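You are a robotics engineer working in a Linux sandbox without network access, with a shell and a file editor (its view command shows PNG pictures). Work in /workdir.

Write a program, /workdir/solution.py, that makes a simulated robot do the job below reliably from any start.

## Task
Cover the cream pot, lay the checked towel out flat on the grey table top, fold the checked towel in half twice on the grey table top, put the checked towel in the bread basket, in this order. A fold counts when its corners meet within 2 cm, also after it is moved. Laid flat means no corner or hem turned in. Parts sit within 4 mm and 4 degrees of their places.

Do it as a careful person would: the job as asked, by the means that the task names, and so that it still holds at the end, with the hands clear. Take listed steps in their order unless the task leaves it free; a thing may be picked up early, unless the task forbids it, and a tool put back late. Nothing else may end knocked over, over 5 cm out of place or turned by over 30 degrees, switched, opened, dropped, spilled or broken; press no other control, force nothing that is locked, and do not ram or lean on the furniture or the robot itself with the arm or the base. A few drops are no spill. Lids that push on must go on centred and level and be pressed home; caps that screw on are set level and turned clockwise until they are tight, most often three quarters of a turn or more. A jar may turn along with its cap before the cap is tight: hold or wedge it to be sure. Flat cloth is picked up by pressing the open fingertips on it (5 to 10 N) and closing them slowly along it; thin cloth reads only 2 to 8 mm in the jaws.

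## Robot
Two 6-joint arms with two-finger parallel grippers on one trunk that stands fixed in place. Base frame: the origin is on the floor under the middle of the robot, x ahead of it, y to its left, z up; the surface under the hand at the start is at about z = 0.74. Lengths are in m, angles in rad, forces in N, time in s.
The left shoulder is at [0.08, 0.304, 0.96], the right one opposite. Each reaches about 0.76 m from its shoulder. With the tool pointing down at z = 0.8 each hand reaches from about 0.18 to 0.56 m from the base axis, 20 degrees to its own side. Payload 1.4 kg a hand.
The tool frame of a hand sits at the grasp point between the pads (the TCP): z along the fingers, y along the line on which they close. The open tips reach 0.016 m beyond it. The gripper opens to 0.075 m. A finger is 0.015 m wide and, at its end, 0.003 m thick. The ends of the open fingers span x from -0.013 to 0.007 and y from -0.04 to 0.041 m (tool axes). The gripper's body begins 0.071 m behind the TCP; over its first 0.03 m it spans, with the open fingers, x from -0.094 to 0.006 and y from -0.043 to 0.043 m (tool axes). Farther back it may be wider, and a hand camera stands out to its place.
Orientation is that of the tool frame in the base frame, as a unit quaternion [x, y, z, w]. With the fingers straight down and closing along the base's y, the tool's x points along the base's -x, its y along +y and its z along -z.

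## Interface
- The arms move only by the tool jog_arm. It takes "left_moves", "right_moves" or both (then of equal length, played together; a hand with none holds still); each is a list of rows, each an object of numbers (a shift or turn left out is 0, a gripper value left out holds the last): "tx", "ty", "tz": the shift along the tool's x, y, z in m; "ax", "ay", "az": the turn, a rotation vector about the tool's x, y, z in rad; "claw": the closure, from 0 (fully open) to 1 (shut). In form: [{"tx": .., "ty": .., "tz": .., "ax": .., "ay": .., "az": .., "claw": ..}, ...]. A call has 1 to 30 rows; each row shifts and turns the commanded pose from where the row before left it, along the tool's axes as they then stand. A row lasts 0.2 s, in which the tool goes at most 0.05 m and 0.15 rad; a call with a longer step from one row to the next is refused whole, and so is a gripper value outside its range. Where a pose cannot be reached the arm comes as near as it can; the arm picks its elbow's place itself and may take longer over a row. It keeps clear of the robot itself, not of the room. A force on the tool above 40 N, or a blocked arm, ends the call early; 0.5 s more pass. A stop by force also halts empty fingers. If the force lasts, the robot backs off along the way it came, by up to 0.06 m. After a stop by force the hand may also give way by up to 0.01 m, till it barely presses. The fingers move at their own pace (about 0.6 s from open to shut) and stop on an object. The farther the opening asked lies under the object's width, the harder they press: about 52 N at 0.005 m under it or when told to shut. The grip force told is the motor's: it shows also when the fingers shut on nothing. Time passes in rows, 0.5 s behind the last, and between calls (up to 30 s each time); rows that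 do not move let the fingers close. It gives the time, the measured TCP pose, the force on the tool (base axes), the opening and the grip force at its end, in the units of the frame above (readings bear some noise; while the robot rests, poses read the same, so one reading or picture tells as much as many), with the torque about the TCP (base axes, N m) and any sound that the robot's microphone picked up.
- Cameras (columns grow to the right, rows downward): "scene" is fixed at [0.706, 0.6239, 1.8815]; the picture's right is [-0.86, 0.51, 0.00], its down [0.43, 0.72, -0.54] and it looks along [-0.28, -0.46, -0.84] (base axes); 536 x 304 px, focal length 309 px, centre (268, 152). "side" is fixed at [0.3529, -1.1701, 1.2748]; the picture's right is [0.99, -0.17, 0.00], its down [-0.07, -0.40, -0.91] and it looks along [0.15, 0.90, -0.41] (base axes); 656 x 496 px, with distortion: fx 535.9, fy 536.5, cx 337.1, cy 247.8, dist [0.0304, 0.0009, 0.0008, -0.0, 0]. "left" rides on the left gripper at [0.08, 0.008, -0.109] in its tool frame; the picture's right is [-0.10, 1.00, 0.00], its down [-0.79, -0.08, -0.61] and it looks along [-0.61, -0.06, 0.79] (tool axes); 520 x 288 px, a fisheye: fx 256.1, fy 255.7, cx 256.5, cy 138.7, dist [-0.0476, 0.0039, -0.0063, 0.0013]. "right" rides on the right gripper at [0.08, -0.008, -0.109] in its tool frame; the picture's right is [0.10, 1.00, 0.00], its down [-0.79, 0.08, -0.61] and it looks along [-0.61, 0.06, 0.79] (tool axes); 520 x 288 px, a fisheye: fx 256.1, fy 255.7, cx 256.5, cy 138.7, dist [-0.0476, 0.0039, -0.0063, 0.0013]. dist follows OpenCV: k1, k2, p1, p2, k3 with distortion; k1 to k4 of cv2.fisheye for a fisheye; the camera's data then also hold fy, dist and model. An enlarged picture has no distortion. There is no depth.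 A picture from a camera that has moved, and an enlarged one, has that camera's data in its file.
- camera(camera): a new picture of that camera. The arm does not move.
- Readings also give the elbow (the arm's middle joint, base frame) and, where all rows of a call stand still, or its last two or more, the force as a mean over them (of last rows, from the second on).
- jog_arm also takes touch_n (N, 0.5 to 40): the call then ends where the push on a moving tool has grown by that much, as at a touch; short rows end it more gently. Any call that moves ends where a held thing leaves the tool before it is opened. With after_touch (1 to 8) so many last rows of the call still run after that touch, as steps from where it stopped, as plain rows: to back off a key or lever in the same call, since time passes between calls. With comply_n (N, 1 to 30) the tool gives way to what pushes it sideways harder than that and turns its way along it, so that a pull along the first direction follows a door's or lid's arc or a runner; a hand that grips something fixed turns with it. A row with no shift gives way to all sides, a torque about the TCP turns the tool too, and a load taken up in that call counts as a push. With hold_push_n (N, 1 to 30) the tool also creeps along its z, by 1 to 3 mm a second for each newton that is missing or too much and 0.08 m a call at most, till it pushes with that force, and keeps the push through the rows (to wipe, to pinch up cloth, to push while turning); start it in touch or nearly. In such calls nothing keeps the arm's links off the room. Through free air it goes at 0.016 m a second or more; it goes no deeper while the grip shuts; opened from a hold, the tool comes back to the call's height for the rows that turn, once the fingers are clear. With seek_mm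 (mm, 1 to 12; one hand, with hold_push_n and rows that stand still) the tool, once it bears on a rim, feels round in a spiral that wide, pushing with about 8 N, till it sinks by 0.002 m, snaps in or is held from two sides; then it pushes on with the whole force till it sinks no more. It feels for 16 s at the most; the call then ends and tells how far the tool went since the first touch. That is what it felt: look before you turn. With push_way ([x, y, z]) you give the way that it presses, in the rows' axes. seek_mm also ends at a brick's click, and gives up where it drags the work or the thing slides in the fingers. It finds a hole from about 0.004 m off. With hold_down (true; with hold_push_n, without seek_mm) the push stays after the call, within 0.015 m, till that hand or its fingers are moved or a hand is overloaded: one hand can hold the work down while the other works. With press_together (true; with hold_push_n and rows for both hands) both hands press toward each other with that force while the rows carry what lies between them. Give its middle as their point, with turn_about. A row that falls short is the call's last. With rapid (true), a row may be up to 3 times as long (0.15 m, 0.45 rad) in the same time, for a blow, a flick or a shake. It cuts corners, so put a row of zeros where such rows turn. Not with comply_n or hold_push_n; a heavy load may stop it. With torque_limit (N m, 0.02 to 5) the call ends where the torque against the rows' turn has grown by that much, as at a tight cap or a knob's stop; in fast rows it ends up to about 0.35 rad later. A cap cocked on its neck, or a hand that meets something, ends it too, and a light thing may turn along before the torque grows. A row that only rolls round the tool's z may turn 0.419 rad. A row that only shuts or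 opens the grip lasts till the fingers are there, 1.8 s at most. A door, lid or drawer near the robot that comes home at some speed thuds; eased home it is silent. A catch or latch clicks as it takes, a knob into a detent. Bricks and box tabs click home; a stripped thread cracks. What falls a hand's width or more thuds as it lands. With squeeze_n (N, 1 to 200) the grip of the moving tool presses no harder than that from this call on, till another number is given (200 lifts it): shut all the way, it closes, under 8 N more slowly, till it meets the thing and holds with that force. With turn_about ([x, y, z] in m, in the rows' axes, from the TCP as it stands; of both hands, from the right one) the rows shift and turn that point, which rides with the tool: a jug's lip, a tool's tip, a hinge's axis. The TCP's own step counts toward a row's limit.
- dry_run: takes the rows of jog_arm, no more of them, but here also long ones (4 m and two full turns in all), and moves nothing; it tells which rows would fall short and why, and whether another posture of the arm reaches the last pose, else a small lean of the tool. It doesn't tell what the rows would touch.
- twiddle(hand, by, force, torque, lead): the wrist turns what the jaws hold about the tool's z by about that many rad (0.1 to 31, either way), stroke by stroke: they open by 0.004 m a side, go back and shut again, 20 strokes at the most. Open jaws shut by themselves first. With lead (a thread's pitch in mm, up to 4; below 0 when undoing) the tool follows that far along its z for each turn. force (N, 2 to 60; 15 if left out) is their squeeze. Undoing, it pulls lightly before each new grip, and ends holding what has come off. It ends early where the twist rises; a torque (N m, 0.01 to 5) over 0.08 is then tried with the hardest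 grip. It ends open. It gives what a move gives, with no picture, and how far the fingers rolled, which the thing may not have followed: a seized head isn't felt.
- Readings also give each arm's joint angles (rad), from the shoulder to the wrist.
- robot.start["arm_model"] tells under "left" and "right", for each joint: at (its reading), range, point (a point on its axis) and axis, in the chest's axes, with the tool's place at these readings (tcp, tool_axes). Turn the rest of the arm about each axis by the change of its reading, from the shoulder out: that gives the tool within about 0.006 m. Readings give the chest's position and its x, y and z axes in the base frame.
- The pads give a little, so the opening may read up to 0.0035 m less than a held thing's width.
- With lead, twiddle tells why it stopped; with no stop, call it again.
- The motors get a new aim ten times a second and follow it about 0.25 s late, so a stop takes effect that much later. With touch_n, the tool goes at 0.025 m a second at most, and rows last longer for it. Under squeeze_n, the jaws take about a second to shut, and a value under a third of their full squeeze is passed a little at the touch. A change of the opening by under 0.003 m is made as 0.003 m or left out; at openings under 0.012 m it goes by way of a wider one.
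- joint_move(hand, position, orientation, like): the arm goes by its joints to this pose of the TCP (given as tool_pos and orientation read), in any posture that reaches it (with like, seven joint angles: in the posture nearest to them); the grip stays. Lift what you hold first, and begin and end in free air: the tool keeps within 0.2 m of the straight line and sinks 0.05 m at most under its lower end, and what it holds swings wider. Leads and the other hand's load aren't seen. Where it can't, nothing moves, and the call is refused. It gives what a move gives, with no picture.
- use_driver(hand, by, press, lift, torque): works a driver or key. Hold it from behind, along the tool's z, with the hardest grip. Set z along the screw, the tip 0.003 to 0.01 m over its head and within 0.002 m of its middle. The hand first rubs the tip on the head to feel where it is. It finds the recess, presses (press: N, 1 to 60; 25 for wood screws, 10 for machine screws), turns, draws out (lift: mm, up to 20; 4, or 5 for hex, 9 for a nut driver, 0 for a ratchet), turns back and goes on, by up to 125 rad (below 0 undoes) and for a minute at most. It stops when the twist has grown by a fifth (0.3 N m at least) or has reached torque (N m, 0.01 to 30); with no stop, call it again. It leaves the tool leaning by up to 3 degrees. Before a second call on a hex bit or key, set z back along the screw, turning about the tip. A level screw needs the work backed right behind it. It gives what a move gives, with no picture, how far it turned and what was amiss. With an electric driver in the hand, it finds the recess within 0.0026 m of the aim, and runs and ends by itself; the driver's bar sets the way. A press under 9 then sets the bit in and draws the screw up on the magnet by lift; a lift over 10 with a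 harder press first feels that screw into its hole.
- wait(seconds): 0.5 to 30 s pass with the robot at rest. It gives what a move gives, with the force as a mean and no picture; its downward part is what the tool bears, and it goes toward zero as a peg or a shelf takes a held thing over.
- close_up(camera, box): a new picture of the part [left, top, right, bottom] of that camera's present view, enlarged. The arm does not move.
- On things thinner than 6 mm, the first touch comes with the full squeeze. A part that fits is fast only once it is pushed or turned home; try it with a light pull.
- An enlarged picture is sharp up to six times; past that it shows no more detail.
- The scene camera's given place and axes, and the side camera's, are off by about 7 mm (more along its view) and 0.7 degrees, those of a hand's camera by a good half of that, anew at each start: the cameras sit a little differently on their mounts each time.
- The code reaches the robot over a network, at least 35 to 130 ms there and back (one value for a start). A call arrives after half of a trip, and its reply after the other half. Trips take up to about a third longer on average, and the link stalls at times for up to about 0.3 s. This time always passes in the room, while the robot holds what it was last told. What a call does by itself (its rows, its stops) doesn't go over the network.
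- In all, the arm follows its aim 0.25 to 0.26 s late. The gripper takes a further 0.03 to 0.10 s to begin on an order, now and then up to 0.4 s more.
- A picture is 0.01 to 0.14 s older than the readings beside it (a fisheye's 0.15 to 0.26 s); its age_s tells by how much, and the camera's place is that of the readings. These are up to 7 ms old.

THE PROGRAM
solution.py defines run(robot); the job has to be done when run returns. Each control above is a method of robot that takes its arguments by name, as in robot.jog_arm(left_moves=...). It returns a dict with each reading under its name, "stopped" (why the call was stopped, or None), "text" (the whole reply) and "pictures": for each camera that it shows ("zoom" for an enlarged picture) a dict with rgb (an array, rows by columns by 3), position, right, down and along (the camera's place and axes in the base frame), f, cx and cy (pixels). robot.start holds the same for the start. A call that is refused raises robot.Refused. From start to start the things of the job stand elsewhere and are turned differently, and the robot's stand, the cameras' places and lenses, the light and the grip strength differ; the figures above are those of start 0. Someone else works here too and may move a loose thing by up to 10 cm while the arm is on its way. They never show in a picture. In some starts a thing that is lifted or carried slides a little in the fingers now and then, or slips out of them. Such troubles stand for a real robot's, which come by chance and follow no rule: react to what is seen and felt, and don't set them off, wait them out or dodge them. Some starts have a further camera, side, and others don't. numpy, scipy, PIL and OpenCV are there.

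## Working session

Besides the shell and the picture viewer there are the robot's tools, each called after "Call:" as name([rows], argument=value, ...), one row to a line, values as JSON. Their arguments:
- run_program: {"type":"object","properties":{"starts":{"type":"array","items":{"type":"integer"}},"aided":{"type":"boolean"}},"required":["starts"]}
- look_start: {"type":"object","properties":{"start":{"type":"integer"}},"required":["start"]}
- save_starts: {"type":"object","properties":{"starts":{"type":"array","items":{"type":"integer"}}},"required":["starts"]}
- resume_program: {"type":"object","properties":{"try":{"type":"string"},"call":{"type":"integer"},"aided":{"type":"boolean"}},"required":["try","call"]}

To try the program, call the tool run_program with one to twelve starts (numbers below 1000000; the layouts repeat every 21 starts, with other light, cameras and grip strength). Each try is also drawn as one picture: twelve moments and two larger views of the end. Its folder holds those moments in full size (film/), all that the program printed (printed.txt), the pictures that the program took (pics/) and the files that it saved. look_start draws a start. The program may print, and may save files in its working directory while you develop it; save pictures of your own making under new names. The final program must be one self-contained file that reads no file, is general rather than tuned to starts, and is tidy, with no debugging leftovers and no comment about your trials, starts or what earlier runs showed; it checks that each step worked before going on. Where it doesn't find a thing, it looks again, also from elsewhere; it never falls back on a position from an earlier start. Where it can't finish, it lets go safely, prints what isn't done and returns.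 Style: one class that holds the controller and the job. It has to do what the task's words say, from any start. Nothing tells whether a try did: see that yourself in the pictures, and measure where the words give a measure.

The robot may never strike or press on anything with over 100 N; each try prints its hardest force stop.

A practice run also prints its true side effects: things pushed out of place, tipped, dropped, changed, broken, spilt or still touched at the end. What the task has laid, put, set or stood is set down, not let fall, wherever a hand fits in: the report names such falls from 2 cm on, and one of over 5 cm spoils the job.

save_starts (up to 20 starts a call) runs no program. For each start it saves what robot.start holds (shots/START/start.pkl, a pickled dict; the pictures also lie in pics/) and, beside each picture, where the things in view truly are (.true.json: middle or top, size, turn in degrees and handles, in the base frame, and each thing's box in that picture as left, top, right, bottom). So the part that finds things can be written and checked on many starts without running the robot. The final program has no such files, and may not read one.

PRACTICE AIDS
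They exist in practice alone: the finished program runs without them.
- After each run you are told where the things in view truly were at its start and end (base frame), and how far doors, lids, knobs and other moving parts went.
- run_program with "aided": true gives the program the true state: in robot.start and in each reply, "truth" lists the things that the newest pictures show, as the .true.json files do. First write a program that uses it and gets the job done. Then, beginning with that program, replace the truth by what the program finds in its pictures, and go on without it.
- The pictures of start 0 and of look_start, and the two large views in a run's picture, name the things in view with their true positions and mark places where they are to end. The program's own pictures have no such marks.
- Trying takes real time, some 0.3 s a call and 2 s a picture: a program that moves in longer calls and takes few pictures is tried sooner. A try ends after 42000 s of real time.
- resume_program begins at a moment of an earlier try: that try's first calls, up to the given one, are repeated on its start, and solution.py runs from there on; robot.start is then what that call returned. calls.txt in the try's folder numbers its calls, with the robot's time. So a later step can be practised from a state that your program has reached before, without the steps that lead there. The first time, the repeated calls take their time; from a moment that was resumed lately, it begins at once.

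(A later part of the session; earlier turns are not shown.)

```bash
cd /workdir; cat src/30_sight.py src/35_lid.py; cat tmp/ed.py; cat dev.py
```

```text
    # ------------------------------------------------------------------ seeing the towel

    def hidden(self, view, for_cloth=False):
        """The pixels of a hand's view that show its own gripper or, when looking for cloth, the pot."""
        height, width = view["rgb"].shape[:2]
        if view["camera"] not in HANDS:
            return np.zeros((height, width), np.uint8)
        position, axes = view["tool"]
        lines = sight_lines(view, np.stack(np.meshgrid(np.arange(width), np.arange(height)), -1)) @ view["axes"].T @ axes
        lens = (view["position"] - position) @ axes
        hits = lens + lines * (FINGERTIP[2] - lens[2]) / np.maximum(lines[..., 2:], 0.01)
        back, aside = 0.01 - hits[..., 0], abs(hits[..., 1]) - view["opening"] / 2
        mask = ((back > 0) & (aside > -0.004 - 0.1 * back) & (aside < 0.009 + 1.25 * back) | (back > 0.09)).astype(np.uint8)
        if for_cloth and (self.pot[:3] - view["position"]) @ view["axes"][:, 2] > 0.06:
            mask |= silhouette(view, round_body(((0.046, -0.06), (0.046, 0.01), (0.02, 0.04)), self.pot))
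        return mask

    def from_above(self, views):
        """A map of the table's log colours, less those of its bare top, and where they were seen."""
        points = at_height(GRID, TABLE_Z)
        inside = (abs(self.on_table(GRID)) < TABLE_HALF + 0.03).all(-1)
        colours, nearest = np.zeros(points.shape, np.float32), np.full(inside.shape, 0.8)
        for view in views:
            pixels = project(view, points).astype(np.float32)
            logs = np.log(cv2.GaussianBlur(view["rgb"].astype(np.float32), (0, 0), 1.2) + 6)
            logs = cv2.remap(logs, pixels, None, cv2.INTER_LINEAR, borderMode=cv2.BORDER_REPLICATE)
            seen = inside & (cv2.remap(1 - self.hidden(view, True), pixels, None, cv2.INTER_NEAREST) > 0)
            seen &= logs.max(-1) > np.median(logs[seen]) - 0.9
            blue = logs[..., 2] - logs[..., 0]
            change = cv2.blur(abs(blue - cv2.blur(blue, (15, 15))), (9, 9))
            bare = seen & (change <= np.percentile(change[seen], 15))
            distance = norm(points - view["position"])
            better = seen & (distance < nearest)
            colours[better], nearest[better] = logs[better] - np.median(logs[bare], axis=0), distance[better]
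        return colours, nearest < 0.8

    def towel_in(self, views):
        """The towel's outline on the map, with its area, its corners and the lie of its checks."""
        colours, seen = self.from_above(views)
        tint, blue = colours @ [0.75, -2, 1.25], colours @ [-1, 0, 1]
        stripes = cv2.morphologyEx(((tint > 0.05) & (blue > 0.02)).astype(np.uint8), cv2.MORPH_OPEN, disc(0.002))
        white = (blue < -0.04) & (blue > -0.3) & (colours[..., 0] > -0.1) & (cv2.dilate(stripes, disc(0.016)) > 0)
        top = (abs(self.on_table(GRID)) < TABLE_HALF - 0.003).all(-1)
        mask = (cv2.morphologyEx(stripes * top, cv2.MORPH_CLOSE, disc(0.014)) | white) * top
        mask = cv2.morphologyEx(cv2.morphologyEx(mask, cv2.MORPH_CLOSE, disc(0.004)), cv2.MORPH_OPEN, disc(0.002))
        labels = ndimage.label(ndimage.binary_fill_holes(mask))[0]
        votes = np.bincount(labels[(blue > 0.3) & (labels > 0)], minlength=1)
        if votes.max() < 40:
            raise RuntimeError("the towel is not in view")
        mask = labels == votes.argmax()
        along, both, aside = (ndimage.gaussian_filter(np.clip(tint, -0.1, 0.3), 2.5, order) for order in ((2, 0), (1, 1), (0, 2)))
        bend = (along - aside + 2j * both) * mask
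        weave = ndimage.gaussian_filter(bend**2, 6) / (ndimage.gaussian_filter(abs(bend)**2, 6) + 1e-7)
        towel = SimpleNamespace(mask=mask, seen=seen, colours=colours, blue=blue, weave=weave, points=GRID[mask],
                                area=mask.sum() * CELL**2 / (TOWEL_LONG * TOWEL_SHORT))
        towel.corners = self.corners_of(towel)
        return towel

    def corners_of(self, towel):
        """The points of an outline, each with its tip, the way into the cloth and how like a hemmed corner it is."""
        window = disc(0.03).astype(np.float32)
        share = cv2.filter2D((towel.mask | ~towel.seen).astype(np.float32), -1, window / window.sum())
        share = np.where(towel.mask & ~ndimage.binary_erosion(towel.mask), share, 1)
        corners = []
        for index in np.argwhere((share < 0.39) & (share == ndimage.minimum_filter(share, 21))):
            tip = GRID[tuple(index)]
            inward = unit(towel.points[norm(towel.points - tip) < 0.04].mean(0) - tip)
            weave = on_map(towel.weave, tip + np.outer([0.025, 0.04, 0.055], inward)).mean()
            likeness = -(weave * np.exp(-4j * bearing(inward))).real - 10 * max(abs(share[tuple(index)] - 0.26) - 0.02, 0)
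            free = self.off_basket(tip) > 0.025 and (abs(self.on_table(tip + 0.02 * inward)) < TABLE_HALF).all()
            if free and all(norm(corner.tip - tip) > 0.02 for corner in corners):
                corners.append(SimpleNamespace(tip=tip, inward=inward, likeness=likeness))
        return corners

    def overlook(self, aside=None):
        """Look across the working part of the table, each hand from its own side."""
        aside, views = self.centre if aside is None else aside, []
        limits = self.on_table(np.array([[0.4, -0.46], [0.4, 0.48]]))[:, 1]
        for lean in (-0.05, 0.33):
            self.move({hand: [self.raised(hand), self.station(hand, -0.19, np.clip(aside + 0.22 * SIDE[hand], *limits), 0.3, -1.4 * SIDE[hand], lean)]
                       for hand in HANDS}, claw=0, rest=2)
            views += [self.look(hand, WIDE_BOX) for hand in HANDS]
        return self.towel_in(views)

    def view_down(self, hand, point, distance=0.2):
        """A hand's wide picture of the table round a point."""
        self.regard(hand, at_height(point, TABLE_Z), distance)
        return self.look(hand, WIDE_BOX)

    def find_towel(self):
        """Look for the towel on the working part of the table and, failing that, in the basket and farther out."""
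        with contextlib.suppress(RuntimeError):
            return self.overlook()
        views = []
        for hand, point in (("right", self.basket), ("right", self.spot(0, 0)), ("left", self.spot(0.05, 0.35))):
            self.park(OTHER[hand])
            views.append(self.view_down(hand, point, 0.25))
        return self.towel_in(views)

    @staticmethod
    def outermost(towel, points, direction):
        """The one of some points of the towel that lies farthest in a direction, taken as a corner."""
        tip = points[(points @ direction).argmax()]
        return SimpleNamespace(tip=tip, inward=unit(towel.points[norm(towel.points - tip) < 0.04].mean(0) - tip), likeness=0)

    def same_corner(self, towel, corner):
        """A corner as a new look at the towel shows it."""
        found = [seen for seen in towel.corners if norm(seen.tip - corner.tip) < 0.05]
        if found:
            return min(found, key=lambda seen: norm(seen.tip - corner.tip))
        near = towel.points[norm(towel.points - corner.tip) < 0.08]
        if len(near) < 200:
            raise RuntimeError("the corner is not where it was")
        return self.outermost(towel, near, -corner.inward)

    @staticmethod
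    def rectangle_of(towel):
        """The corners of the rectangle round the towel, and how far the cloth stays off each."""
        box = cv2.boxPoints(cv2.minAreaRect(towel.points.astype(np.float32))).astype(float)
        return box, np.array([norm(towel.points - corner).min() for corner in box])

    # ------------------------------------------------------------------ covering the pot

    def inspect_pot(self, hand):
        """Look at the pot and its lid from three sides and measure their poses. Tells whether both were found."""
        views, middle = [], (self.pot + self.lid)[:3] / 2
        for swing in (-0.6, 0.6, 0):
            self.regard(hand, middle, 0.13, swing)
            views.append(self.look_at(hand, middle, 0.07 + norm(self.pot[:2] - self.lid[:2]) * 0.6))
        pot, lid = self.blue_things(views)
        if lid is None:
            return False
        if lid[2] < POT_RIM:
            (pot, pot_fits), (lid, lid_fits) = self.fit_round(views, POT, pot, 0.001), self.fit_round(views, LID, lid, 0.2)
            lid_fits *= lid[2] < POT_RIM - 0.025
        else:
            pot = self.pot if norm(self.pot[:2] - pot[:2]) < 0.04 else pot
            (lid, lid_fits), pot_fits = self.fit_round(views, LID_ON_POT, pot, 0.2), 1
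        self.note("inspected", pot, lid, round(pot_fits, 2), round(lid_fits, 2))
        if min(pot_fits, lid_fits) > 0.6 and abs(pot[2] - POT_RIM) < 0.012 and norm(lid[3:]) < 0.5:
            self.pot, self.lid = pot, lid
            return True
        return False

    def covered(self):
        return norm(self.lid[:2] - self.pot[:2]) < 0.013 and abs(self.lid[2] - self.pot[2]) < 0.007 and norm(self.lid[3:]) < 0.07

    def knob_place(self, hand, lid, lean, back=0.0):
        """The place at which the pads close on the knob, with the fingers leaning by so much against the lid's axis."""
        heading = bearing(lid[:2] - SHOULDER[hand][:2])
        place = np.r_[lid[:3] + turn([*lid[3:], 0]) @ (KNOB * UP), heading, lean - lid[3:] @ across(way(heading)), lid[3:] @ way(heading)]
        place[:3] += axes_at(place) @ [0.004, 0, 0.01 - back]
        return place

    def take_lid(self, hand, seen_twice):
        """Grip the lid by its knob and lift it. Returns the fingers' lean against it and its place in the tool's axes."""
        for _ in range(3):
            demands = ((self.lid, 4), (self.pot + [0, 0, 0.02, 0, 0], 2))
            lean = min(np.arange(0.5, 1.01, 0.025), key=lambda lean: lean + sum(
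                weight * (self.orientation(hand, self.knob_place(hand, pose, lean - 0.025), 0) is None) for pose, weight in demands))
            place = self.knob_place(hand, self.lid, lean, 0.04)
            self.move({hand: [shifted(place, rise=0.03), place]}, pace=0.03, claw=0.3)
            self.settle([hand])
            view = self.look_at(hand, self.lid, 0.08)
            lid, fits = self.fit_round([view], LID if self.lid[2] < POT_RIM - 0.015 else LID_ON_POT, self.lid, 0.02)
            self.note("lid near", lid, round(fits, 2), round(lean, 2))
            # The towel may hide the lid from here; then it is enough that the knob shows, or that two inspections agree.
            if fits < 0.7 and (seen_twice or self.blue_in(view, 0.27)[silhouette(view, round_body(LID[-2:], self.lid))].mean() > 0.7):
                break
            moved = norm(lid[:3] - self.lid[:3])
            if fits < 0.7 or moved > 0.03:
                raise RuntimeError("the lid is not where it was")
            self.lid = lid
            if moved < 0.008:
                break
        self.move({hand: [self.knob_place(hand, self.lid, lean)]}, pace=0.012)
        self.settle([hand], 0.0015)
        self.grip([hand], 0)
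        self.note("lid grip", self.opening(hand), self.fingertips(hand) - self.place[hand][:3])
        position, axes = self.pose(hand)
        self.lift([hand], 0.03, pace=0.015)
        if not 0.016 < self.opening(hand) < 0.025:
            raise RuntimeError("the jaws do not hold the knob")
        return lean, (self.lid[:3] - position) @ axes * [1, 0, 1]

    def set_lid(self, hand, lean, held, bias):
        """Measure the lid in the jaws, hold it over the pot, measure the pot under it and ease it down."""
        def place_for(point):
            place = np.r_[point, bearing(point - SHOULDER[hand]), lean, 0]
            axes = self.orientation(hand, place)
            place[:3] += (axes_at(place) if axes is None else axes) @ (FINGERTIP - held)
            return place

        def held_pose():
            position, axes = self.pose(hand)
            return np.r_[position + axes @ held, 0, 0]

        aside = across(unit(self.pot[:2] - SHOULDER[hand][:2]))
        place = place_for(self.pot[:3] + np.r_[np.copysign(0.095, aside @ (self.lid - self.pot)[:2]) * aside, 0.03])
        self.move({hand: [shifted(self.place[hand], rise=max(place[2] - self.place[hand][2], 0)), place]}, pace=0.03, rest=2)
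        lid, fits = self.fit_round([self.look_at(hand, held_pose(), 0.06)], LID_IN_HAND, held_pose(), 0.02)
        self.note("lid held", lid, round(fits, 2), (lid - held_pose())[:3] @ self.pose(hand)[1])
        if fits < 0.5 or self.opening(hand) < 0.01:
            raise RuntimeError("the lid has slipped")
        held = held + (lid - held_pose())[:3] @ self.pose(hand)[1]
        for _ in range(3):
            seat = place_for(self.pot[:3] + np.r_[bias, 0])
            self.move({hand: [shifted(seat, rise=0.037), shifted(seat, rise=0.027)]}, pace=0.02)
            self.settle([hand], 0.001, 2)
            pot, fits = self.fit_round([self.look_at(hand, self.pot, 0.065)], POT, self.pot, 0.001, 0.001, round_body(LID, held_pose()))
            self.note("pot near", pot, round(fits, 2), (pot - self.pot)[:3] * 1000)
            moved = norm(pot - self.pot)
            if fits < (0.5 if moved > 0.005 else 0.1):
                raise RuntimeError("the pot is not where it was")
            self.pot = pot
            if moved < 0.005:
                break
        seat = place_for(self.pot[:3] + np.r_[bias, 0])
        for rise in (0.023, 0.02, 0.016, 0.012, 0.009, 0.006, 0.003, 0, -0.003):
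            self.place[hand] = shifted(seat, rise=rise)
            self.settle([hand], 0, 1)
            self.note("lid down", (self.fingertips(hand) - seat[:3]) * 1000)
            if rise < 0.005 and self.fingertips(hand)[2] > self.place[hand][2] + 0.0045:
                break
        self.lid = self.pot.copy()

    def cover_pot(self):
        bias, home = np.zeros(2), None
        for attempt in range(10):
            hand, before = min(HANDS, key=lambda hand: norm(self.lid[:3] - SHOULDER[hand])), self.lid
            self.park(OTHER[hand])
            if not self.inspect_pot(hand):
                self.search_pot(hand)
                continue
            if self.covered():
                return self.park(hand)
            if self.lid[2] > POT_RIM - 0.015:
                # A lid that catches on the rim has to go toward its low side.
                bias = bias / 2 - 0.002 * unit(across(self.lid[3:]))
            else:
                home = self.lid
            try:
                self.set_lid(hand, *self.take_lid(hand, attempt and norm((self.lid - before)[:3]) < 0.005), bias)
            except RuntimeError as setback:
                self.note("TROUBLE lid", setback)
                if self.holds(hand):
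                    self.lid = self.lid if home is None else home
                    self.move({hand: [shifted(self.knob_place(hand, self.lid, self.place[hand][4]), rise=rise) for rise in (0.08, 0.002)]}, pace=0.02)
            self.take_stock(hand)
            self.grip([hand], 0.05)
            back = -0.04 * axes_at(self.place[hand])[:, 2]
            self.move({hand: [shifted(self.place[hand], back[:2], back[2] + 0.005)]}, pace=0.02)
        raise RuntimeError("the lid does not sit on the pot")

    def search_pot(self, hand):
        """Look for the pot and its lid from higher up and all round where they were."""
        views = [self.look("scene")]
        for swing in (-0.7, 0, 0.7):
            self.regard(hand, self.pot[:3], 0.2, swing)
            views.append(self.look(hand))
        pot, lid = self.blue_things(views)
        if lid is not None:
            self.pot, self.lid = pot, lid

"""rep(old,new), meth(name,new): edit whichever src part holds it; failures are printed, not raised"""
import glob,re
F=sorted(glob.glob('/workdir/src/[0-9]*.py'))
def rep(a,b):
    hit=[(f,open(f).read()) for f in F if a in open(f).read()]
    if len(hit)!=1 or hit[0][1].count(a)!=1: return print('FAILED',[(f,s.count(a)) for f,s in hit],a[:90])
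    open(hit[0][0],'w').write(hit[0][1].replace(a,b))
def meth(name,new):
    for f in F:
        s=open(f).read(); m=re.search(r'(    @staticmethod\n)?    def '+name+r'\(.*?\n(?=    def |    @|    # ---|\Z)',s,re.S)
        if m: return open(f,'w').write(s[:m.start()]+(new.strip('\n')+'\n\n' if new.strip() else '')+s[m.end():]) and None
    print('FAILED',name)
"""offline helpers"""
import glob,pickle,json,sys,os,types,numpy as np,cv2
from mont import mont
np.set_printoptions(precision=4,suppress=True,linewidth=200)
def source(): return ''.join(open(f).read() for f in sorted(glob.glob('/workdir/src/[0-9]*.py')))
S=types.ModuleType('S'); open('/workdir/tmp/cur.py','w').write(source()); exec(compile(source(),'/workdir/tmp/cur.py','exec'),S.__dict__)
def log(run):
    L=pickle.load(open(f'/workdir/runs/{run}/log.pkl','rb'))
    for n,k,r in L:
        for p in r.get('pictures',{}).values():
            if isinstance(p['rgb'],bytes): p['rgb']=cv2.imdecode(np.frombuffer(p['rgb'],np.uint8),1)[...,::-1].copy()
    return L
def job(start): return S.TowelJob(types.SimpleNamespace(start=start,Refused=ValueError))
def truth(s):
    th={}
    for f in glob.glob(f'/workdir/shots/{s%21}/pics/*.true.json')+glob.glob(f'/workdir/shots/{s%21+21}/pics/*.true.json'):
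        for t in json.load(open(f))['things']: th[t['name']]=t
    return th
def rect(c,size,yaw,z):
    a=np.radians(yaw); R=np.array([[np.cos(a),-np.sin(a)],[np.sin(a),np.cos(a)]])
    C=np.array([[-1,-1],[1,-1],[1,1],[-1,1],[-1,-1]])*np.array(size[:2])/2@R.T+c[:2]
    P=np.vstack([np.linspace(C[i],C[i+1],40) for i in range(4)]); return np.c_[P,np.full(len(P),z)]
def draw(v,pts=(),k=1,col=(0,0,255),r=1,im=None):
    if im is None: im=cv2.resize(v['rgb'][...,::-1],None,fx=k,fy=k,interpolation=cv2.INTER_CUBIC).copy()
    for P in pts:
        for u in S.project(v,np.reshape(P,(-1,3))):
            if abs(u).max()<1e4: cv2.circle(im,(int((u[0]+.5)*k),int((u[1]+.5)*k)),r,col,-1)
    return im
def outlines(th):
    a=np.linspace(0,6.3,40); c=th['sour cream pot']['centre']; T=th['grey table top']; B=th['basket']; Sb=th['serving board']
    return np.c_[c[0]+.037*np.cos(a),c[1]+.037*np.sin(a),a*0+.803],rect(T['top'],T['size'],T['yaw'],.74),rect(B['top'],[.235,.305],B['yaw']+90,.785),rect(Sb['centre'],Sb['size'],Sb['yaw'],.748)
def replay(run):
    """job with calibration and all views {call: view}"""
    L=log(run); J=job(L[0][2]); V={}
    for i,(n,k,r) in enumerate(L):
        if 'left_tool_pos' in r: J.state=r
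        if n in('camera','close_up'): V[i]=J.view_of(k['camera'],r['pictures'].get('zoom') or r['pictures'][k['camera']])
    f=f'/workdir/runs/{run}/cal.pkl'
    if os.path.exists(f): J.joint_error,J.base_error,J.mount=pickle.load(open(f,'rb'))
    else:
        J.calibrate([v for v in V.values() if v['camera'] in S.HANDS and v.get('model')=='fisheye'][:12 if run<'014' else 16]); pickle.dump((J.joint_error,J.base_error,J.mount),open(f,'wb'))
    for v in V.values():
        if v['camera'] in S.HANDS: J.locate(v)
    return J,V,L
def heat(x,lo,hi): return cv2.applyColorMap(np.clip((np.nan_to_num(x,nan=lo)-lo)/(hi-lo)*255,0,255).astype(np.uint8),cv2.COLORMAP_JET)
def show_towel(t,k=2,pts=(),box=None,dots=()):
    im=np.clip(np.exp(t.colours)*140,0,255).astype(np.uint8)[...,::-1]*t.seen[...,None]
    c=t.points.mean(0); lo,hi=(np.array([c[0]-.23,c[1]-.33]),np.array([c[0]+.23,c[1]+.33])) if box is None else map(np.array,box)
    i0=np.maximum(((lo-S.GRID[0,0])/S.CELL).astype(int),0); i1=((hi-S.GRID[0,0])/S.CELL).astype(int)
    cut=lambda a:cv2.resize(a[i0[0]:i1[0],i0[1]:i1[1]],None,fx=k,fy=k,interpolation=cv2.INTER_LINEAR)
    im=cut(im.astype(np.uint8)).copy(); m=cut(t.mask.astype(np.uint8)*255)>127; im[m^S.ndimage.binary_erosion(m)]=(0,255,255)
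    px=lambda p:tuple((((np.array(p[:2])-S.GRID[0,0])/S.CELL-i0+.5)*k).astype(int)[::-1].tolist())
    for c in t.corners: cv2.circle(im,px(c.tip),4,(0,0,255),1); cv2.line(im,px(c.tip),px(c.tip+c.inward*.025),(0,0,255),2)
    for p in pts: cv2.drawMarker(im,px(p),(0,255,0),cv2.MARKER_TILTED_CROSS,9,2)
    for p in dots: cv2.circle(im,px(p),4,(255,0,255),-1)
    return im[::-1,::-1].copy()
def scene_job(run):
    J,V,L=replay(run); th={}
    for n,k,r in L:
        for t in r.get('truth',[]): th.setdefault(t['name'],t)
    T=th['grey table top']; J.table_middle=np.array(T['top'][:2]); J.table_turn=np.radians(T['yaw']+90); J.note=lambda *a:None
    J.pot=np.r_[J.spot(.05,.305),.803,0,0]; J.lid=J.pot.copy(); J.board_edge=.003
    B=th['basket']; J.basket=np.r_[B['top'][:2],np.radians(B['yaw']+90)]; J.centre=np.clip(J.on_table(np.array([.4,0]))[1],0.26,0.345)
    a=J.basket[2]-J.table_turn; J.basket_edge=J.on_table(J.basket)[1]+abs(np.sin(a))*0.15+np.cos(a)*0.1175
    return J,V,L
def corners_at(L,i):
    for n,k,r in L[i::-1]:
        for t in r.get('truth',[]):
            if t['name']=='checked towel': return np.array(t['own_corners'])
    return []
def towel_at(J,V,L,i,**k):
    """map from the hand views that end at or just before call i"""
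    j=max(q for q in V if q<=i and V[q]['camera'] in S.HANDS); hv=lambda q:q in V and V[q]['camera'] in S.HANDS; vs=[V[j]]+([V[q] for q in (j-1,j-3,j-4) if hv(q)] if hv(j-1) else [])
    t=J.towel_in(vs); return t,corners_at(L,j)
def label(im,s): cv2.putText(im,s,(3,14),0,0.5,(0,255,0),1); return im
def resumed_job(run):
    """job and views of a run that saved job.pkl (resumed or not)"""
    L=log(run); f=f'/workdir/runs/{run}/start.pkl'; J=job(pickle.load(open(f,'rb')) if os.path.exists(f) else L[0][2]); J.__dict__.update(pickle.load(open(f'/workdir/runs/{run}/job.pkl','rb'))); J.note=lambda *a:None; V={}
    if J.board is None: J.board=np.r_[J.spot(J.board_edge+.047,.355),J.table_turn]; J.lane=-.17
    for i,(n,k,r) in enumerate(L):
        if 'left_tool_pos' in r: J.state=r
        if n in('camera','close_up'): V[i]=J.view_of(k['camera'],r['pictures'].get('zoom') or r['pictures'][k['camera']])
    return J,V,L
def any_job(run): return resumed_job(run) if os.path.exists(f'/workdir/runs/{run}/job.pkl') else scene_job(run)
```

```bash
cd /workdir; cat tmp/ap.py; echo ------; cat tmp/ap2.py; echo -----; cat tmp/ap3.py; echo; OMP_NUM_THREADS=1 python3 tmp/ap3.py 2>&1 | tail -70
```

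```text
"""apex shots: weave in the overlap against the outcome"""
import sys,re; sys.path.insert(0,'.')
from dev import *
out=[]
for d in sorted(glob.glob('runs/06[17]_start*')):
    run=d[5:]
    if run.endswith('150') or not os.path.exists(d+'/job.pkl'): continue
    T=open(d+'/out.txt').read().split('\n'); J=None
    for n,l in enumerate(T):
        if 'shot apex' not in l: continue
        if J is None: J,V,L=any_job(run)
        i=int(l[1:].split()[0]); before=[float(x.split()[-1]) for x in T[:n] if 'stretched' in x][-1]
        res=''
        for x in T[n+1:]:
            if 'stretched' in x: res+=' s'+x.split()[-1]
            if 'shot' in x: res+=' again'; break
            if 'TROUBLE' in x: res+=' trouble'; break
            if 'flat?' in x: res+=' ='+x.split()[4]; break
        v=V[i]; hand=v['camera']; held=S.OTHER[hand]
        try: t=J.towel_in([v])
        except RuntimeError: continue
        free=np.array(eval(re.sub(r'\s+',',',T[n-1].split('[')[-1].strip(' ]').strip()).join('[]')))[:2]
        J.state=[r for q,k,r in L[:i+1] if 'left_tool_pos' in r][-1]; A=J.fingertips(held)[:2]
        out.append(dict(run=run,i=i,hand=hand,before=before,res=res,t=t,free=free,A=A,C=corners_at(L,i+1),turn=J.table_turn))
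        print(run,i,hand,before,res,flush=True)
pickle.dump(out,open('tmp/ap.pkl','wb'))
------
import sys,re; sys.path.insert(0,'.')
from dev import *
O=pickle.load(open('tmp/ap.pkl','rb')); ims=[]; rows=[]
for o in O:
    t,A,F=o['t'],o['A'],o['free']; u=S.unit(A-F); back=-S.way(o['turn']); side=S.SIDE[o['hand']]
    P=(A+F)/2+np.array([a*u+b*back for a in np.linspace(-.06,.06,13) for b in np.linspace(.02,.09,8)])
    m=S.on_map(t.mask,P); w=(S.on_map(t.weave,P)*m).sum()/max(m.sum(),1)*np.exp(-4j*S.bearing(u))
    rows.append((side*w.imag,w.real,o,P))
rows.sort(key=lambda r:r[0])
for s,re_,o,P in rows:
    print('%5.2f %5.2f'%(s,re_),o['run'],o['i'],o['hand'],o['before'],o['res'])
    if o['before']>.53: ims.append(label(show_towel(o['t'],k=1,pts=o['C'],box=[[.2,-.25],[.65,.55]]),'%s:%d %.2f%s'%(o['run'][-3:],o['i'],s,o['res'])))
mont(ims,'tmp/m.png',5,312)
-----
import sys,re; sys.path.insert(0,'.')
from dev import *
O=[o for o in pickle.load(open('tmp/ap.pkl','rb')) if o['before']>.53]
def lab(o):
    m=re.search(r'=([\d.]+)',o['res']); return None if not m else float(m.group(1))>.57
for (a0,a1,b0,b1) in ((-.06,.06,.02,.09),(-.04,.04,.04,.11),(-.02,.08,.03,.1),(0,.1,.03,.1),(.02,.12,.03,.11),(-.03,.05,.06,.13)):
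    W=[]
    for o in O:
        t,A,F=o['t'],o['A'],o['free']; u=S.unit(A-F); back=-S.way(o['turn']); side=S.SIDE[o['hand']]
        P=(A+F)/2+np.array([a*u+b*back for a in np.linspace(a0,a1,13) for b in np.linspace(b0,b1,8)])
        m=S.on_map(t.mask,P); w=(S.on_map(t.weave,P)*m).sum()/max(m.sum(),1)*np.exp(-4j*S.bearing(u))
        W.append((lab(o),side*w.imag,w.real))
    print((a0,a1,b0,b1))
    for k in (True,False): print('  ',k,' '.join('%.2f/%.1f'%w[1:] for w in sorted(W,key=lambda w:w[1]) if w[0] is k))

(-0.06, 0.06, 0.02, 0.09)
   True 0.24/0.5 0.35/-0.2 0.45/-0.6 0.54/-0.2 0.55/-0.6 0.59/-0.6 0.60/-0.0 0.61/-0.6 0.63/-0.5 0.67/-0.4 0.72/-0.5 0.73/-0.4 0.74/-0.1 0.76/-0.4 0.77/-0.3 0.78/-0.2 0.81/0.3 0.81/0.1 0.82/-0.2
   False -0.47/-0.6 -0.33/-0.5 -0.29/-0.8 -0.27/-0.8 -0.18/-0.8 -0.09/-0.7 -0.06/-0.8 0.03/-0.8 0.06/-0.6 0.06/-0.5 0.20/-0.4 0.21/0.4 0.26/-0.6 0.48/0.0
(-0.04, 0.04, 0.04, 0.11)
   True 0.07/0.4 0.24/-0.3 0.46/-0.1 0.51/-0.7 0.54/-0.7 0.56/-0.6 0.57/-0.6 0.59/-0.4 0.60/-0.5 0.66/-0.4 0.68/-0.4 0.72/-0.5 0.76/-0.2 0.76/-0.4 0.76/-0.4 0.78/-0.3 0.80/-0.2 0.81/0.1 0.83/0.3
   False -0.53/-0.7 -0.47/-0.5 -0.36/-0.7 -0.27/-0.8 -0.23/-0.8 -0.15/-0.7 -0.11/-0.8 -0.08/-0.5 0.05/-0.5 0.09/-0.7 0.23/-0.6 0.29/-0.3 0.35/0.5 0.46/0.1
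(-0.02, 0.08, 0.03, 0.1)
   True 0.17/-0.4 0.30/0.4 0.50/-0.1 0.51/-0.6 0.51/-0.7 0.52/-0.6 0.53/-0.6 0.55/-0.3 0.55/-0.6 0.63/-0.4 0.63/-0.4 0.67/-0.5 0.70/-0.2 0.73/-0.2 0.75/-0.4 0.77/-0.4 0.79/0.1 0.79/-0.2 0.82/0.2
   False -0.51/-0.7 -0.36/-0.7 -0.30/-0.8 -0.27/-0.4 -0.24/-0.8 -0.17/-0.4 -0.16/-0.8 -0.14/-0.8 -0.06/-0.8 -0.03/-0.7 0.15/-0.5 0.16/-0.8 0.35/0.5 0.50/0.0
(0, 0.1, 0.03, 0.1)
   True 0.09/-0.4 0.38/0.3 0.42/-0.6 0.45/-0.6 0.46/-0.7 0.51/-0.3 0.52/-0.6 0.52/-0.6 0.55/-0.1 0.57/-0.4 0.61/-0.4 0.61/-0.2 0.63/-0.5 0.66/-0.2 0.73/-0.4 0.76/-0.4 0.76/-0.0 0.79/-0.2 0.81/0.2
   False -0.51/-0.7 -0.37/-0.7 -0.30/-0.8 -0.27/-0.4 -0.24/-0.7 -0.19/-0.8 -0.16/-0.3 -0.13/-0.8 -0.10/-0.8 -0.04/-0.8 0.10/-0.6 0.13/-0.8 0.42/0.5 0.44/-0.0
(0.02, 0.12, 0.03, 0.11)
   True -0.03/-0.5 0.21/-0.6 0.30/-0.6 0.31/-0.7 0.37/0.1 0.40/-0.4 0.42/-0.5 0.48/-0.5 0.49/-0.2 0.50/-0.2 0.50/-0.2 0.53/-0.4 0.53/-0.6 0.63/-0.2 0.66/-0.4 0.70/-0.1 0.70/-0.4 0.74/-0.2 0.78/0.1
   False -0.50/-0.7 -0.40/-0.7 -0.38/-0.4 -0.29/-0.8 -0.22/-0.7 -0.19/-0.8 -0.13/-0.8 -0.11/-0.8 -0.08/-0.2 -0.03/-0.8 0.00/0.0 0.07/-0.7 0.09/-0.8 0.48/0.4
(-0.03, 0.05, 0.06, 0.13)
   True -0.03/0.1 0.06/-0.5 0.32/-0.1 0.43/-0.5 0.43/-0.6 0.46/-0.7 0.48/-0.3 0.49/-0.6 0.51/-0.7 0.55/-0.4 0.58/-0.2 0.62/-0.5 0.62/-0.5 0.73/0.0 0.74/-0.4 0.75/-0.4 0.76/-0.2 0.80/-0.2 0.83/0.3
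   False -0.53/-0.7 -0.49/-0.4 -0.44/-0.7 -0.33/-0.3 -0.24/-0.8 -0.22/-0.8 -0.15/-0.6 -0.10/-0.8 0.04/-0.5 0.15/-0.7 0.21/-0.5 0.35/-0.2 0.44/0.1 0.46/0.6
```

```bash
cd /workdir; cat tmp/rounds.py; python3 tmp/rounds.py 067 | cut -c1-220 | head -150
```

```text
import re,sys,glob
run=sys.argv[1]
for f in sorted(glob.glob(f'runs/{run}_start*/out.txt'),key=lambda f:int(re.search(r'start(\d+)',f)[1])):
    s=re.search(r'start(\d+)',f)[1]
    if sys.argv[2:] and s not in sys.argv[2:]: continue
    o=[]; op=None
    for l in open(f):
        l=re.sub(r'np\.float\d+\(([^)]*)\)',r'\1',l).replace('np.','').strip(); m=re.match(r'\[(\d+) (\d+)s \d+r\]\s+(.*)',l)
        if not m: continue
        c,t,x=m.groups(); x=x.replace("'left': ",'L').replace("'right': ",'R').replace('True_','T').replace('False_','F').replace('True','T').replace('False','F').replace(', ',',')
        if x.startswith('layout'): o.append(x)
        if x.startswith('towel'): op=x.split()[-2]
        if x.startswith('flat?'): o.append(f'={op}@{c}')
        if x.startswith('ROUND'): o.append('\n  '+t+'s '+x[6:].split(' [')[1][:30])
        if x.startswith("LAY"): o.append(x.split()[2]+f"({c})")
        if x.startswith("stretched"): o.append("s"+x.split()[1])
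        if x.startswith('slide'): o.append('slide')
        if x.startswith(('misses','scooped')): o.append(x.replace('misses ','m'))
        if x.startswith(('FLAT','FOLDED')): o.append('\n ')
        if x.startswith(('TROUBLE','RECOVER','NOT',"FLAT","FOLDED","DONE","Runt")): o.append(f'[{c}] '+x[:120])
    print(s,*o)
147 layout 0 [37] TROUBLE lid the lid is not where it was =0.23@88 
  114s ] s0.566 s0.406 toward(155) =0.59@167 
  250s (0.48,T,T,F)] s0.431 toward(193) =0.73@205 
  312s (0.98,T,T,T),(0.64,F,F,F)] s0.443 away(223) =0.9@235 
  364s (1.08,F,T,F),(0.51,T,F,T)] slide =0.94@247 
  383s (0.98,T,T,T)] slide =0.94@259 
  400s (0.99,T,T,T)] slide =0.94@271 
  420s (1.02,T,T,T)] slide =0.99@283 
  437s (0.98,T,T,T)] s0.435 away(300) =0.81@312 
  493s (0.99,F,T,F),(0.45,T,F,T),(0.3 slide =0.87@324 
  513s (1.01,T,T,T),(0.39,T,F,F)] slide =0.94@336 
  530s (0.85,T,T,T)] slide =0.93@348 
  548s (1.0,T,T,T)] slide =0.98@360 
  565s (0.98,T,T,T)] s0.421 away(378) =0.93@390 
  622s (1.02,F,T,F),(0.99,T,T,T)] slide =0.95@402 
  640s (1.02,T,T,T)] slide =0.98@414 
  658s (0.94,T,T,T)] slide =0.92@426 
  677s (1.03,T,T,T)] slide =1.0@438 
  694s (0.98,T,T,T)] s0.419 toward(456) =0.63@468 
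  755s (0.67,T,T,F)] s0.43 toward(486) =0.7@498 
  806s (1.02,T,T,T),(0.78,F,F,F)] s0.422 away(514) =0.9@526 
  858s (0.97,T,T,T),(0.53,T,F,T)] slide =0.92@538 
  877s (0.99,T,T,T),(0.5,T,F,T)]
148 layout 1 =0.2@74 
  92s ] s0.474 s0.446 s0.574 s0.576 s0.42 toward(186) =0.63@198 
  318s (0.96,T,T,F),(0.39,F,F,T),(0.3 s0.441 toward(216) =0.72@228 
  367s (1.11,T,T,T)] [246] TROUBLE the towel has slipped from the jaws =0.23@263 
  424s ] s0.446 s0.49 s0.508 s0.486 s0.58 s0.416 toward(391) =0.31@403 
  692s ] s0.486 s0.379 toward(445) =0.54@457 
  785s ] s0.582 s0.449 s0.591 s0.447 s0.564 s0.543 s0.575 s0.462 s0.57 s0.479 [636] TROUBLE the towel does not open =0.26@653 
  1168s ]
150 layout 3 [44] TROUBLE lid a move fell short (stopped in row 6 (left hand): the held thing left the tool; the commanded pose is now the =0.21@92 
  121s ] [124] TROUBLE the towel lies out of reach =0.28@141 
  224s ] s0.459 [165] TROUBLE the right hand cannot reach [0.69 0.1  1.12] [167] NOT DONE the right hand cannot reach [0.7  0.08 1.12]  ~~~~~~~~~~~~~~~~~^^^^^^
153 layout 6 =0.21@74 
  93s ] s0.586 s0.431 toward(134) =0.38@146 
  221s ] s0.577 s0.423 toward(205) =0.38@217 
  341s ] s0.507 s0.416 toward(259) =0.46@271 
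  439s ] s0.546 s0.396 toward(339) =0.75@351 
  577s (0.51,T,F,T),(0.5,F,F,F)] s0.426 toward(368) =0.64@380 
  627s (0.87,T,T,T)] s0.429 away(399) =0.95@411 
  676s (0.76,F,F,F),(0.66,T,F,T)] s0.428 toward(427) =0.71@439 
  723s (0.92,T,T,T),(0.47,F,F,F)] s0.433 away(456) =0.94@468 
  [468] FLAT m{L-5.2,R-6.6} m{L-1.3,R-5.0} m{R-4.3} m{R1.5} 
  [519] FOLDED 0.527 [10.  10.3] WORST 25 GAP [[11,-10,4],[-16,-19,32],[25,-454,-20],[2,463,-8]] m{R-3.0} 
  [568] FOLDED 0.266 [15.9 10.4] WORST 20 GAP [[4,-5,-1],[-12,-16,29],[18,8,-31],[-2,3,1]] [581] TROUBLE a move fell short (stopped in row 11 (right hand): the force on the tool changed by as much as was asked; the co =0
  942s ]
155 layout 8 =0.21@75 
  99s ] [106] TROUBLE the towel lies out of reach =0.15@123 
  186s ] s0.579 s0.425 toward(181) =0.7@193 
  308s (0.9,T,T,T)] s0.442 away(211) =0.95@223 
  [223] FLAT m{L-4.7,R-7.7} m{L-1.6,R3.3} 
  [261] FOLDED 0.521 [ 7.5 16.7] WORST 6 GAP [[5,-4,1],[-3,-3,2],[22,-474,-1],[-14,473,0]] m{R1.8} 
  [305] FOLDED 0.263 [ 8.  16.6] WORST 8 GAP [[2,-6,-2],[0,-6,1],[5,0,-5],[-3,0,2]] scooped 0.0032 
  [334] FOLDED 0.283 [19.1 18.6] WORST 122 GAP [[-9,-1,-2],[5,113,4],[-16,-121,-7],[2,7,1]] [342] DONE =0.26@357 
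  546s ] [384] TROUBLE the towel has slipped from the jaws =0.24@395 
  610s ] s0.5 s0.43 toward(454) =0.68@466 
  746s (0.75,T,T,T),(0.49,F,F,T)] s0.428 away(484) =0.91@496 
  795s (1.02,F,T,F),(0.96,T,T,T),(0.6 slide =0.98@508 
  811s (1.03,F,T,T),(0.99,T,T,T)] slide =0.98@520 
  [520] FLAT m{L-5.3,R-6.6} m{L0.0,R0.8} 
  [558] FOLDED 0.525 [ 7. 18.] WORST 10 GAP [[2,7,6],[9,5,5],[2,474,-1],[-9,-472,2]] m{R1.8} [584] TROUBLE the towel has slipped from the jaws =0.15@601 
  931s ]
156 layout 9 =0.21@77 
  96s ] s0.47 s0.442 toward(137) =0.37@149 
  218s (0.58,T,F,F),(0.33,F,F,T)] s0.431 toward(167) =0.31@179 
  263s ] s0.541 s0.417 toward(220) =0.31@232 
  366s ] s0.489 s0.588 s0.436 toward(291) =0.74@303 
  497s (0.99,T,T,F),(0.35,F,F,F)] s0.424 toward(321) =0.64@333 
  546s (0.95,T,F,F),(0.58,F,F,T)] s0.43 toward(352) =0.73@364 
  595s (0.97,T,T,F),(0.58,F,F,F)] slide =0.71@376 
  611s (0.97,T,T,T)] slide =1.0@388 
  [388] FLAT m{L-2.6,R-2.6} 
  [417] FOLDED 0.523 [10.1 16.4] WORST 7 GAP [[5,0,2],[3,-6,6],[-1,-466,-1],[3,472,-3]] m{R-4.8} m{R0.4} 
  [471] FOLDED 0.263 [12.9 13.6] WORST 19 GAP [[7,-13,4],[0,-12,6],[10,-4,-14],[-3,3,12]] scooped 0.0034 
  [500] FOLDED 0.278 [15.4 17. ] WORST 18 GAP [[-9,-5,2],[-9,2,7],[-5,-13,-17],[5,6,12]] [509] DONE
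157 layout 10 =0.22@72 
  97s ] s0.583 s0.428 toward(133) =0.7@145 
  225s (0.71,T,T,F),(0.65,F,F,F)] s0.433 toward(170) =0.74@182 
  293s (1.0,T,T,T),(0.51,F,F,T),(0.31 s0.432 away(201) =0.98@213 
  [213] FLAT m{L-5.2,R-2.8} m{L3.8} m{L-2.1} 
  [255] FOLDED 0.526 [ 7. 18.] WORST 9 GAP [[8,-3,5],[9,-3,0],[1,-474,5],[-2,474,0]] m{R-2.8} 
  [302] FOLDED 0.267 [10.6 16.4] WORST 13 GAP [[10,-7,-3],[4,-11,1],[5,2,-6],[1,2,2]] scooped 0.0033 
  [331] FOLDED 0.276 [12.1 15.5] WORST 13 GAP [[-3,-8,-1],[-4,-1,1],[-1,-11,-3],[2,4,1]] [340] DONE =0.27@355 
  554s ] s0.552 [404] TROUBLE the towel's corner is not in view =0.37@416 
  674s ] s0.548 [466] TROUBLE the towel's corner is not in view =0.42@478 
  794s ] s0.456 s0.415 toward(536) =0.49@548 
  924s ]
158 layout 11 =0.2@72 
  98s ] s0.581 s0.416 toward(129) =0.68@141 
  225s (0.85,T,T,F)] s0.441 toward(160) =0.77@172 
  280s (0.93,T,T,T)] s0.433 away(191) =0.95@203 
  [203] FLAT m{L-3.9,R-6.9} m{L-6.1,R-2.1} m{L2.0} 
  [247] FOLDED 0.52 [11.2 18. ] WORST 6 GAP [[2,-4,1],[2,-6,0],[7,-475,0],[-7,477,1]] m{R-2.5} 
  [295] FOLDED 0.272 [15.1 13.7] WORST 16 GAP [[7,-11,-1],[-2,-11,-1],[12,-2,-4],[-3,2,4]] scooped 0.0032 
  [324] FOLDED 0.285 [17.2 19.8] WORST 14 GAP [[-6,-6,0],[-6,2,2],[-1,-14,-4],[1,6,2]] [333] DONE =0.27@348 
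  547s ] s0.317 [398] TROUBLE the towel's corner is not in view =0.29@410 
  665s ] s0.557 s0.438 toward(468) =0.46@480 
  797s (0.34,T,T,F)] s0.44 toward(498) =0.43@510 
  844s (0.3,T,F,T)] s0.431 toward(529) =0.31@541 
  896s ]
160 layout 13 =0.23@72 
  96s ] s0.579 s0.419 toward(131) =0.71@143 
  224s (0.94,T,T,F)] s0.439 toward(161) =0.67@173 
  274s (0.72,F,F,T),(0.59,T,T,T)] s0.433 away(190) =0.92@202 
  324s (1.0,F,T,F),(0.66,T,F,T)] slide =0.99@214 
  342s (1.01,T,T,T)] slide =0.98@226 
  [226] FLAT m{L-5.6,R-6.2} m{L-7.1,R-0.9} m{L-0.3} 
  [267] FOLDED 0.53 [ 9. 12.] WORST 7 GAP [[1,-1,2],[7,-1,-1],[-1,-475,-3],[-5,475,6]] m{R1.6} 
  [312] FOLDED 0.258 [11.1  4.6] WORST 15 GAP [[7,-13,3],[3,-7,-2],[0,-4,-3],[4,-2,8]] [325] TROUBLE a move fell short (stopped in row 10 (right hand): the force on the tool changed by as much as was asked; the co =0.26@
  523s ] s0.225 [369] TROUBLE a move fell short (out of reach) =0.18@386 
  610s ] s0.582 s0.423 toward(445) =0.76@457 
  748s (0.97,T,T,F),(0.57,F,F,T)] s0.442 toward(476) =0.79@488 
  801s (1.07,T,T,T),(0.79,F,F,T)] slide =0.66@500 
  820s (1.06,T,T,T)] slide =0.99@512 
  [512] FLAT m{L-4.8,R-3.0} m{L-7.6} m{L0.9} 
  [554] FOLDED 0.529 [ 9.7 11.8] WORST 6 GAP [[2,-5,3],[6,-2,4],[-3,-475,-7],[-1,472,6]] m{R-3.8} m{R0.4} 
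  [608] FOLDED 0.258 [13.8  5.2] WORST 11 GAP [[5,-9,-1],[4,-9,5],[-1,0,-10],[2,0,4]] scooped 0.0033 
  [637] FOLDED 0.28 [10.8 20.9] WORST 15 GAP [[-10,-3,1],[-4,0,9],[-10,-4,-14],[4,1,6]] [646] DONE
161 layout 14 =0.27@72 
  91s ] s0.554 s0.584 s0.437 toward(158) =0.35@170 
  263s ] s0.578 s0.425 toward(213) =0.69@225 
  362s ] s0.544 s0.438 toward(274) =0.3@286 
  478s ] [340] TROUBLE the jaws do not catch the corner =0.27@357 
  604s ] s0.549 s0.385 toward(416) =0.56@428 
  735s ] s0.567 s0.433 toward(470) [471] TROUBLE the towel has slipped from the jaws =0.37@488 
  857s ] s0.571 s0.437 toward(547) =0.4@559 
  986s ]
165 layout 18 =0.22@70 
  90s ] s0.518 s0.43 toward(129) =0.65@141 
  222s (0.77,T,F,F),(0.44,F,F,T)] s0.44 toward(159) =0.77@171 
  272s (0.95,F,T,T),(0.91,T,T,T)] slide =0.75@183 
  291s (0.95,T,T,T)] slide =0.78@195 
  308s (0.98,F,T,T),(0.89,T,T,T)] slide =0.77@207 
  327s (0.95,T,F,T)] slide =0.79@219 
  344s (0.98,F,T,T),(0.9,T,F,T)] s0.429 toward(236) =0.6@248 
  388s (0.81,T,T,T),(0.43,F,F,T)] s0.429 away(265) =0.81@277 
  439s (0.95,F,T,F),(0.58,T,F,T)] slide =0.91@289 
  459s (0.91,T,T,T)] slide =0.98@301 
  476s (0.95,T,T,T)] slide =0.89@313 
  495s (0.97,T,T,T)] slide =1.0@325 
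  512s (0.95,T,T,T)] s0.424 away(343) =0.83@355 
  565s (0.77,T,F,T),(0.75,F,T,F),(0.3 slide =0.84@367 
  584s (0.9,T,T,T),(0.66,T,F,F)] slide =0.99@379 
  601s (0.96,T,T,T)] slide =0.86@391 
  620s (0.96,T,T,T)] slide =1.0@403 
  637s (0.94,T,T,T)] s0.425 away(420) =0.88@432 
  688s (0.75,T,T,T)] slide =0.92@444 
  708s (0.88,T,T,T)] slide =0.97@456 
  725s (0.91,T,T,T)] slide =0.85@468 
```

```bash
cd /workdir; diff -rq src src_067 && echo "src == src_067"; grep -l REFUSED runs/06[1-7]*/out.txt; grep -h REFUSED runs/06[1-7]*/out.txt | cut -c1-250 | head; grep -h '!!' runs/06[17]_*/out.txt | sed 's/^\[[^]]*\] //' | cut -c1-110 | sed 's/[0-9]\+/N/g' | sort | uniq -c | sort -rn | head -20; python3 tmp/rounds.py 067 166 | cut -c1-250; cat tmp/k11.py
```

```text
src == src_067
     64 !! stopped: stopped in row N (right hand): the force on the tool changed by as much as was asked; the commande
     15 !! stopped: stopped in row N (right hand): the force on the tool changed by as much as was asked; the command
     10 !! stopped: stopped in row N (left hand): the force on the tool changed by as much as was asked; the commanded
      4 !! stopped: stopped in row N (left hand): the held thing left the tool; the commanded pose is now the measured
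      2 !! stopped: stopped in row N (left hand): the force on the tool changed by as much as was asked; the commande
      1 !! right hand out of reach, approached as far as the arm can: row N (row N: the arm would meet the other arm; 
166 layout 19 =0.2@72 
  96s ] s0.582 s0.427 toward(129) =0.7@141 
  229s (0.58,T,T,F),(0.55,F,T,F)] s0.431 toward(158) =0.68@170 
  276s (1.04,T,T,T),(0.71,F,F,F)] s0.438 away(188) =0.99@200 
  [200] FLAT m{L-3.8,R-3.0} m{L-5.7} m{L3.9} m{L-4.3} 
  [247] FOLDED 0.529 [11.8 12.4] WORST 4 GAP [[4,2,1],[3,0,4],[-1,-471,-3],[2,473,0]] m{R-0.3} 
  [295] FOLDED 0.262 [15.1  7. ] WORST 15 GAP [[2,-9,0],[1,-4,6],[7,-9,-6],[-6,4,0]] scooped 0.003 
  [324] FOLDED 0.286 [21.7 17.7] WORST 21 GAP [[-10,-2,0],[-2,1,6],[-13,-15,-5],[5,12,-1]] [333] DONE =0.27@348 
  531s ] [379] TROUBLE the towel lies out of reach =0.15@396 
  620s ] [428] TROUBLE the towel lies out of reach =0.13@445 
  712s ] [477] TROUBLE the towel lies out of reach =0.12@494 
  802s ] s0.58 s0.418 toward(552) =0.41@564 
  932s ]
import sys; sys.path.insert(0,'.'); sys.path.insert(0,'tmp')
from k4 import *
C=eval(sys.argv[1]) if sys.argv[1:] else ((0.12, 0.26, 0.12, 0.3, 0.4), (0.165, 0.12, 0.14, 0.1, 0.3), (0.165, 0, 0.15, -0.4, 0.3), (0.11, -0.06, 0.15, -1.1, 0.4),(0.02, -0.04, 0.11, -1.6, 0.5), (-0.07, 0, 0.03, -1.57, 0.4))
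for s in range(21):
    if s==3: continue
    J=fake(s); a=S.way(J.basket[2]); out=[]
    for ahead,aside,h,hd,c in C:
        p=S.place_at(J.basket[:2]+ahead*a+aside*S.across(a),h,J.basket[2]+hd,0,c); o=J.orientation('right',p)
        if o is None: out.append('   none      '); continue
        x=-o[:,0]
        out.append('%4.2f/%5.2f/%4.2f'%(S.norm(S.turn_between(o,S.axes_at(p))),np.arcsin(x[2]),np.arcsin(o[2,1])))
    print('%2d'%s,J.basket.round(2),' '.join(out))
```

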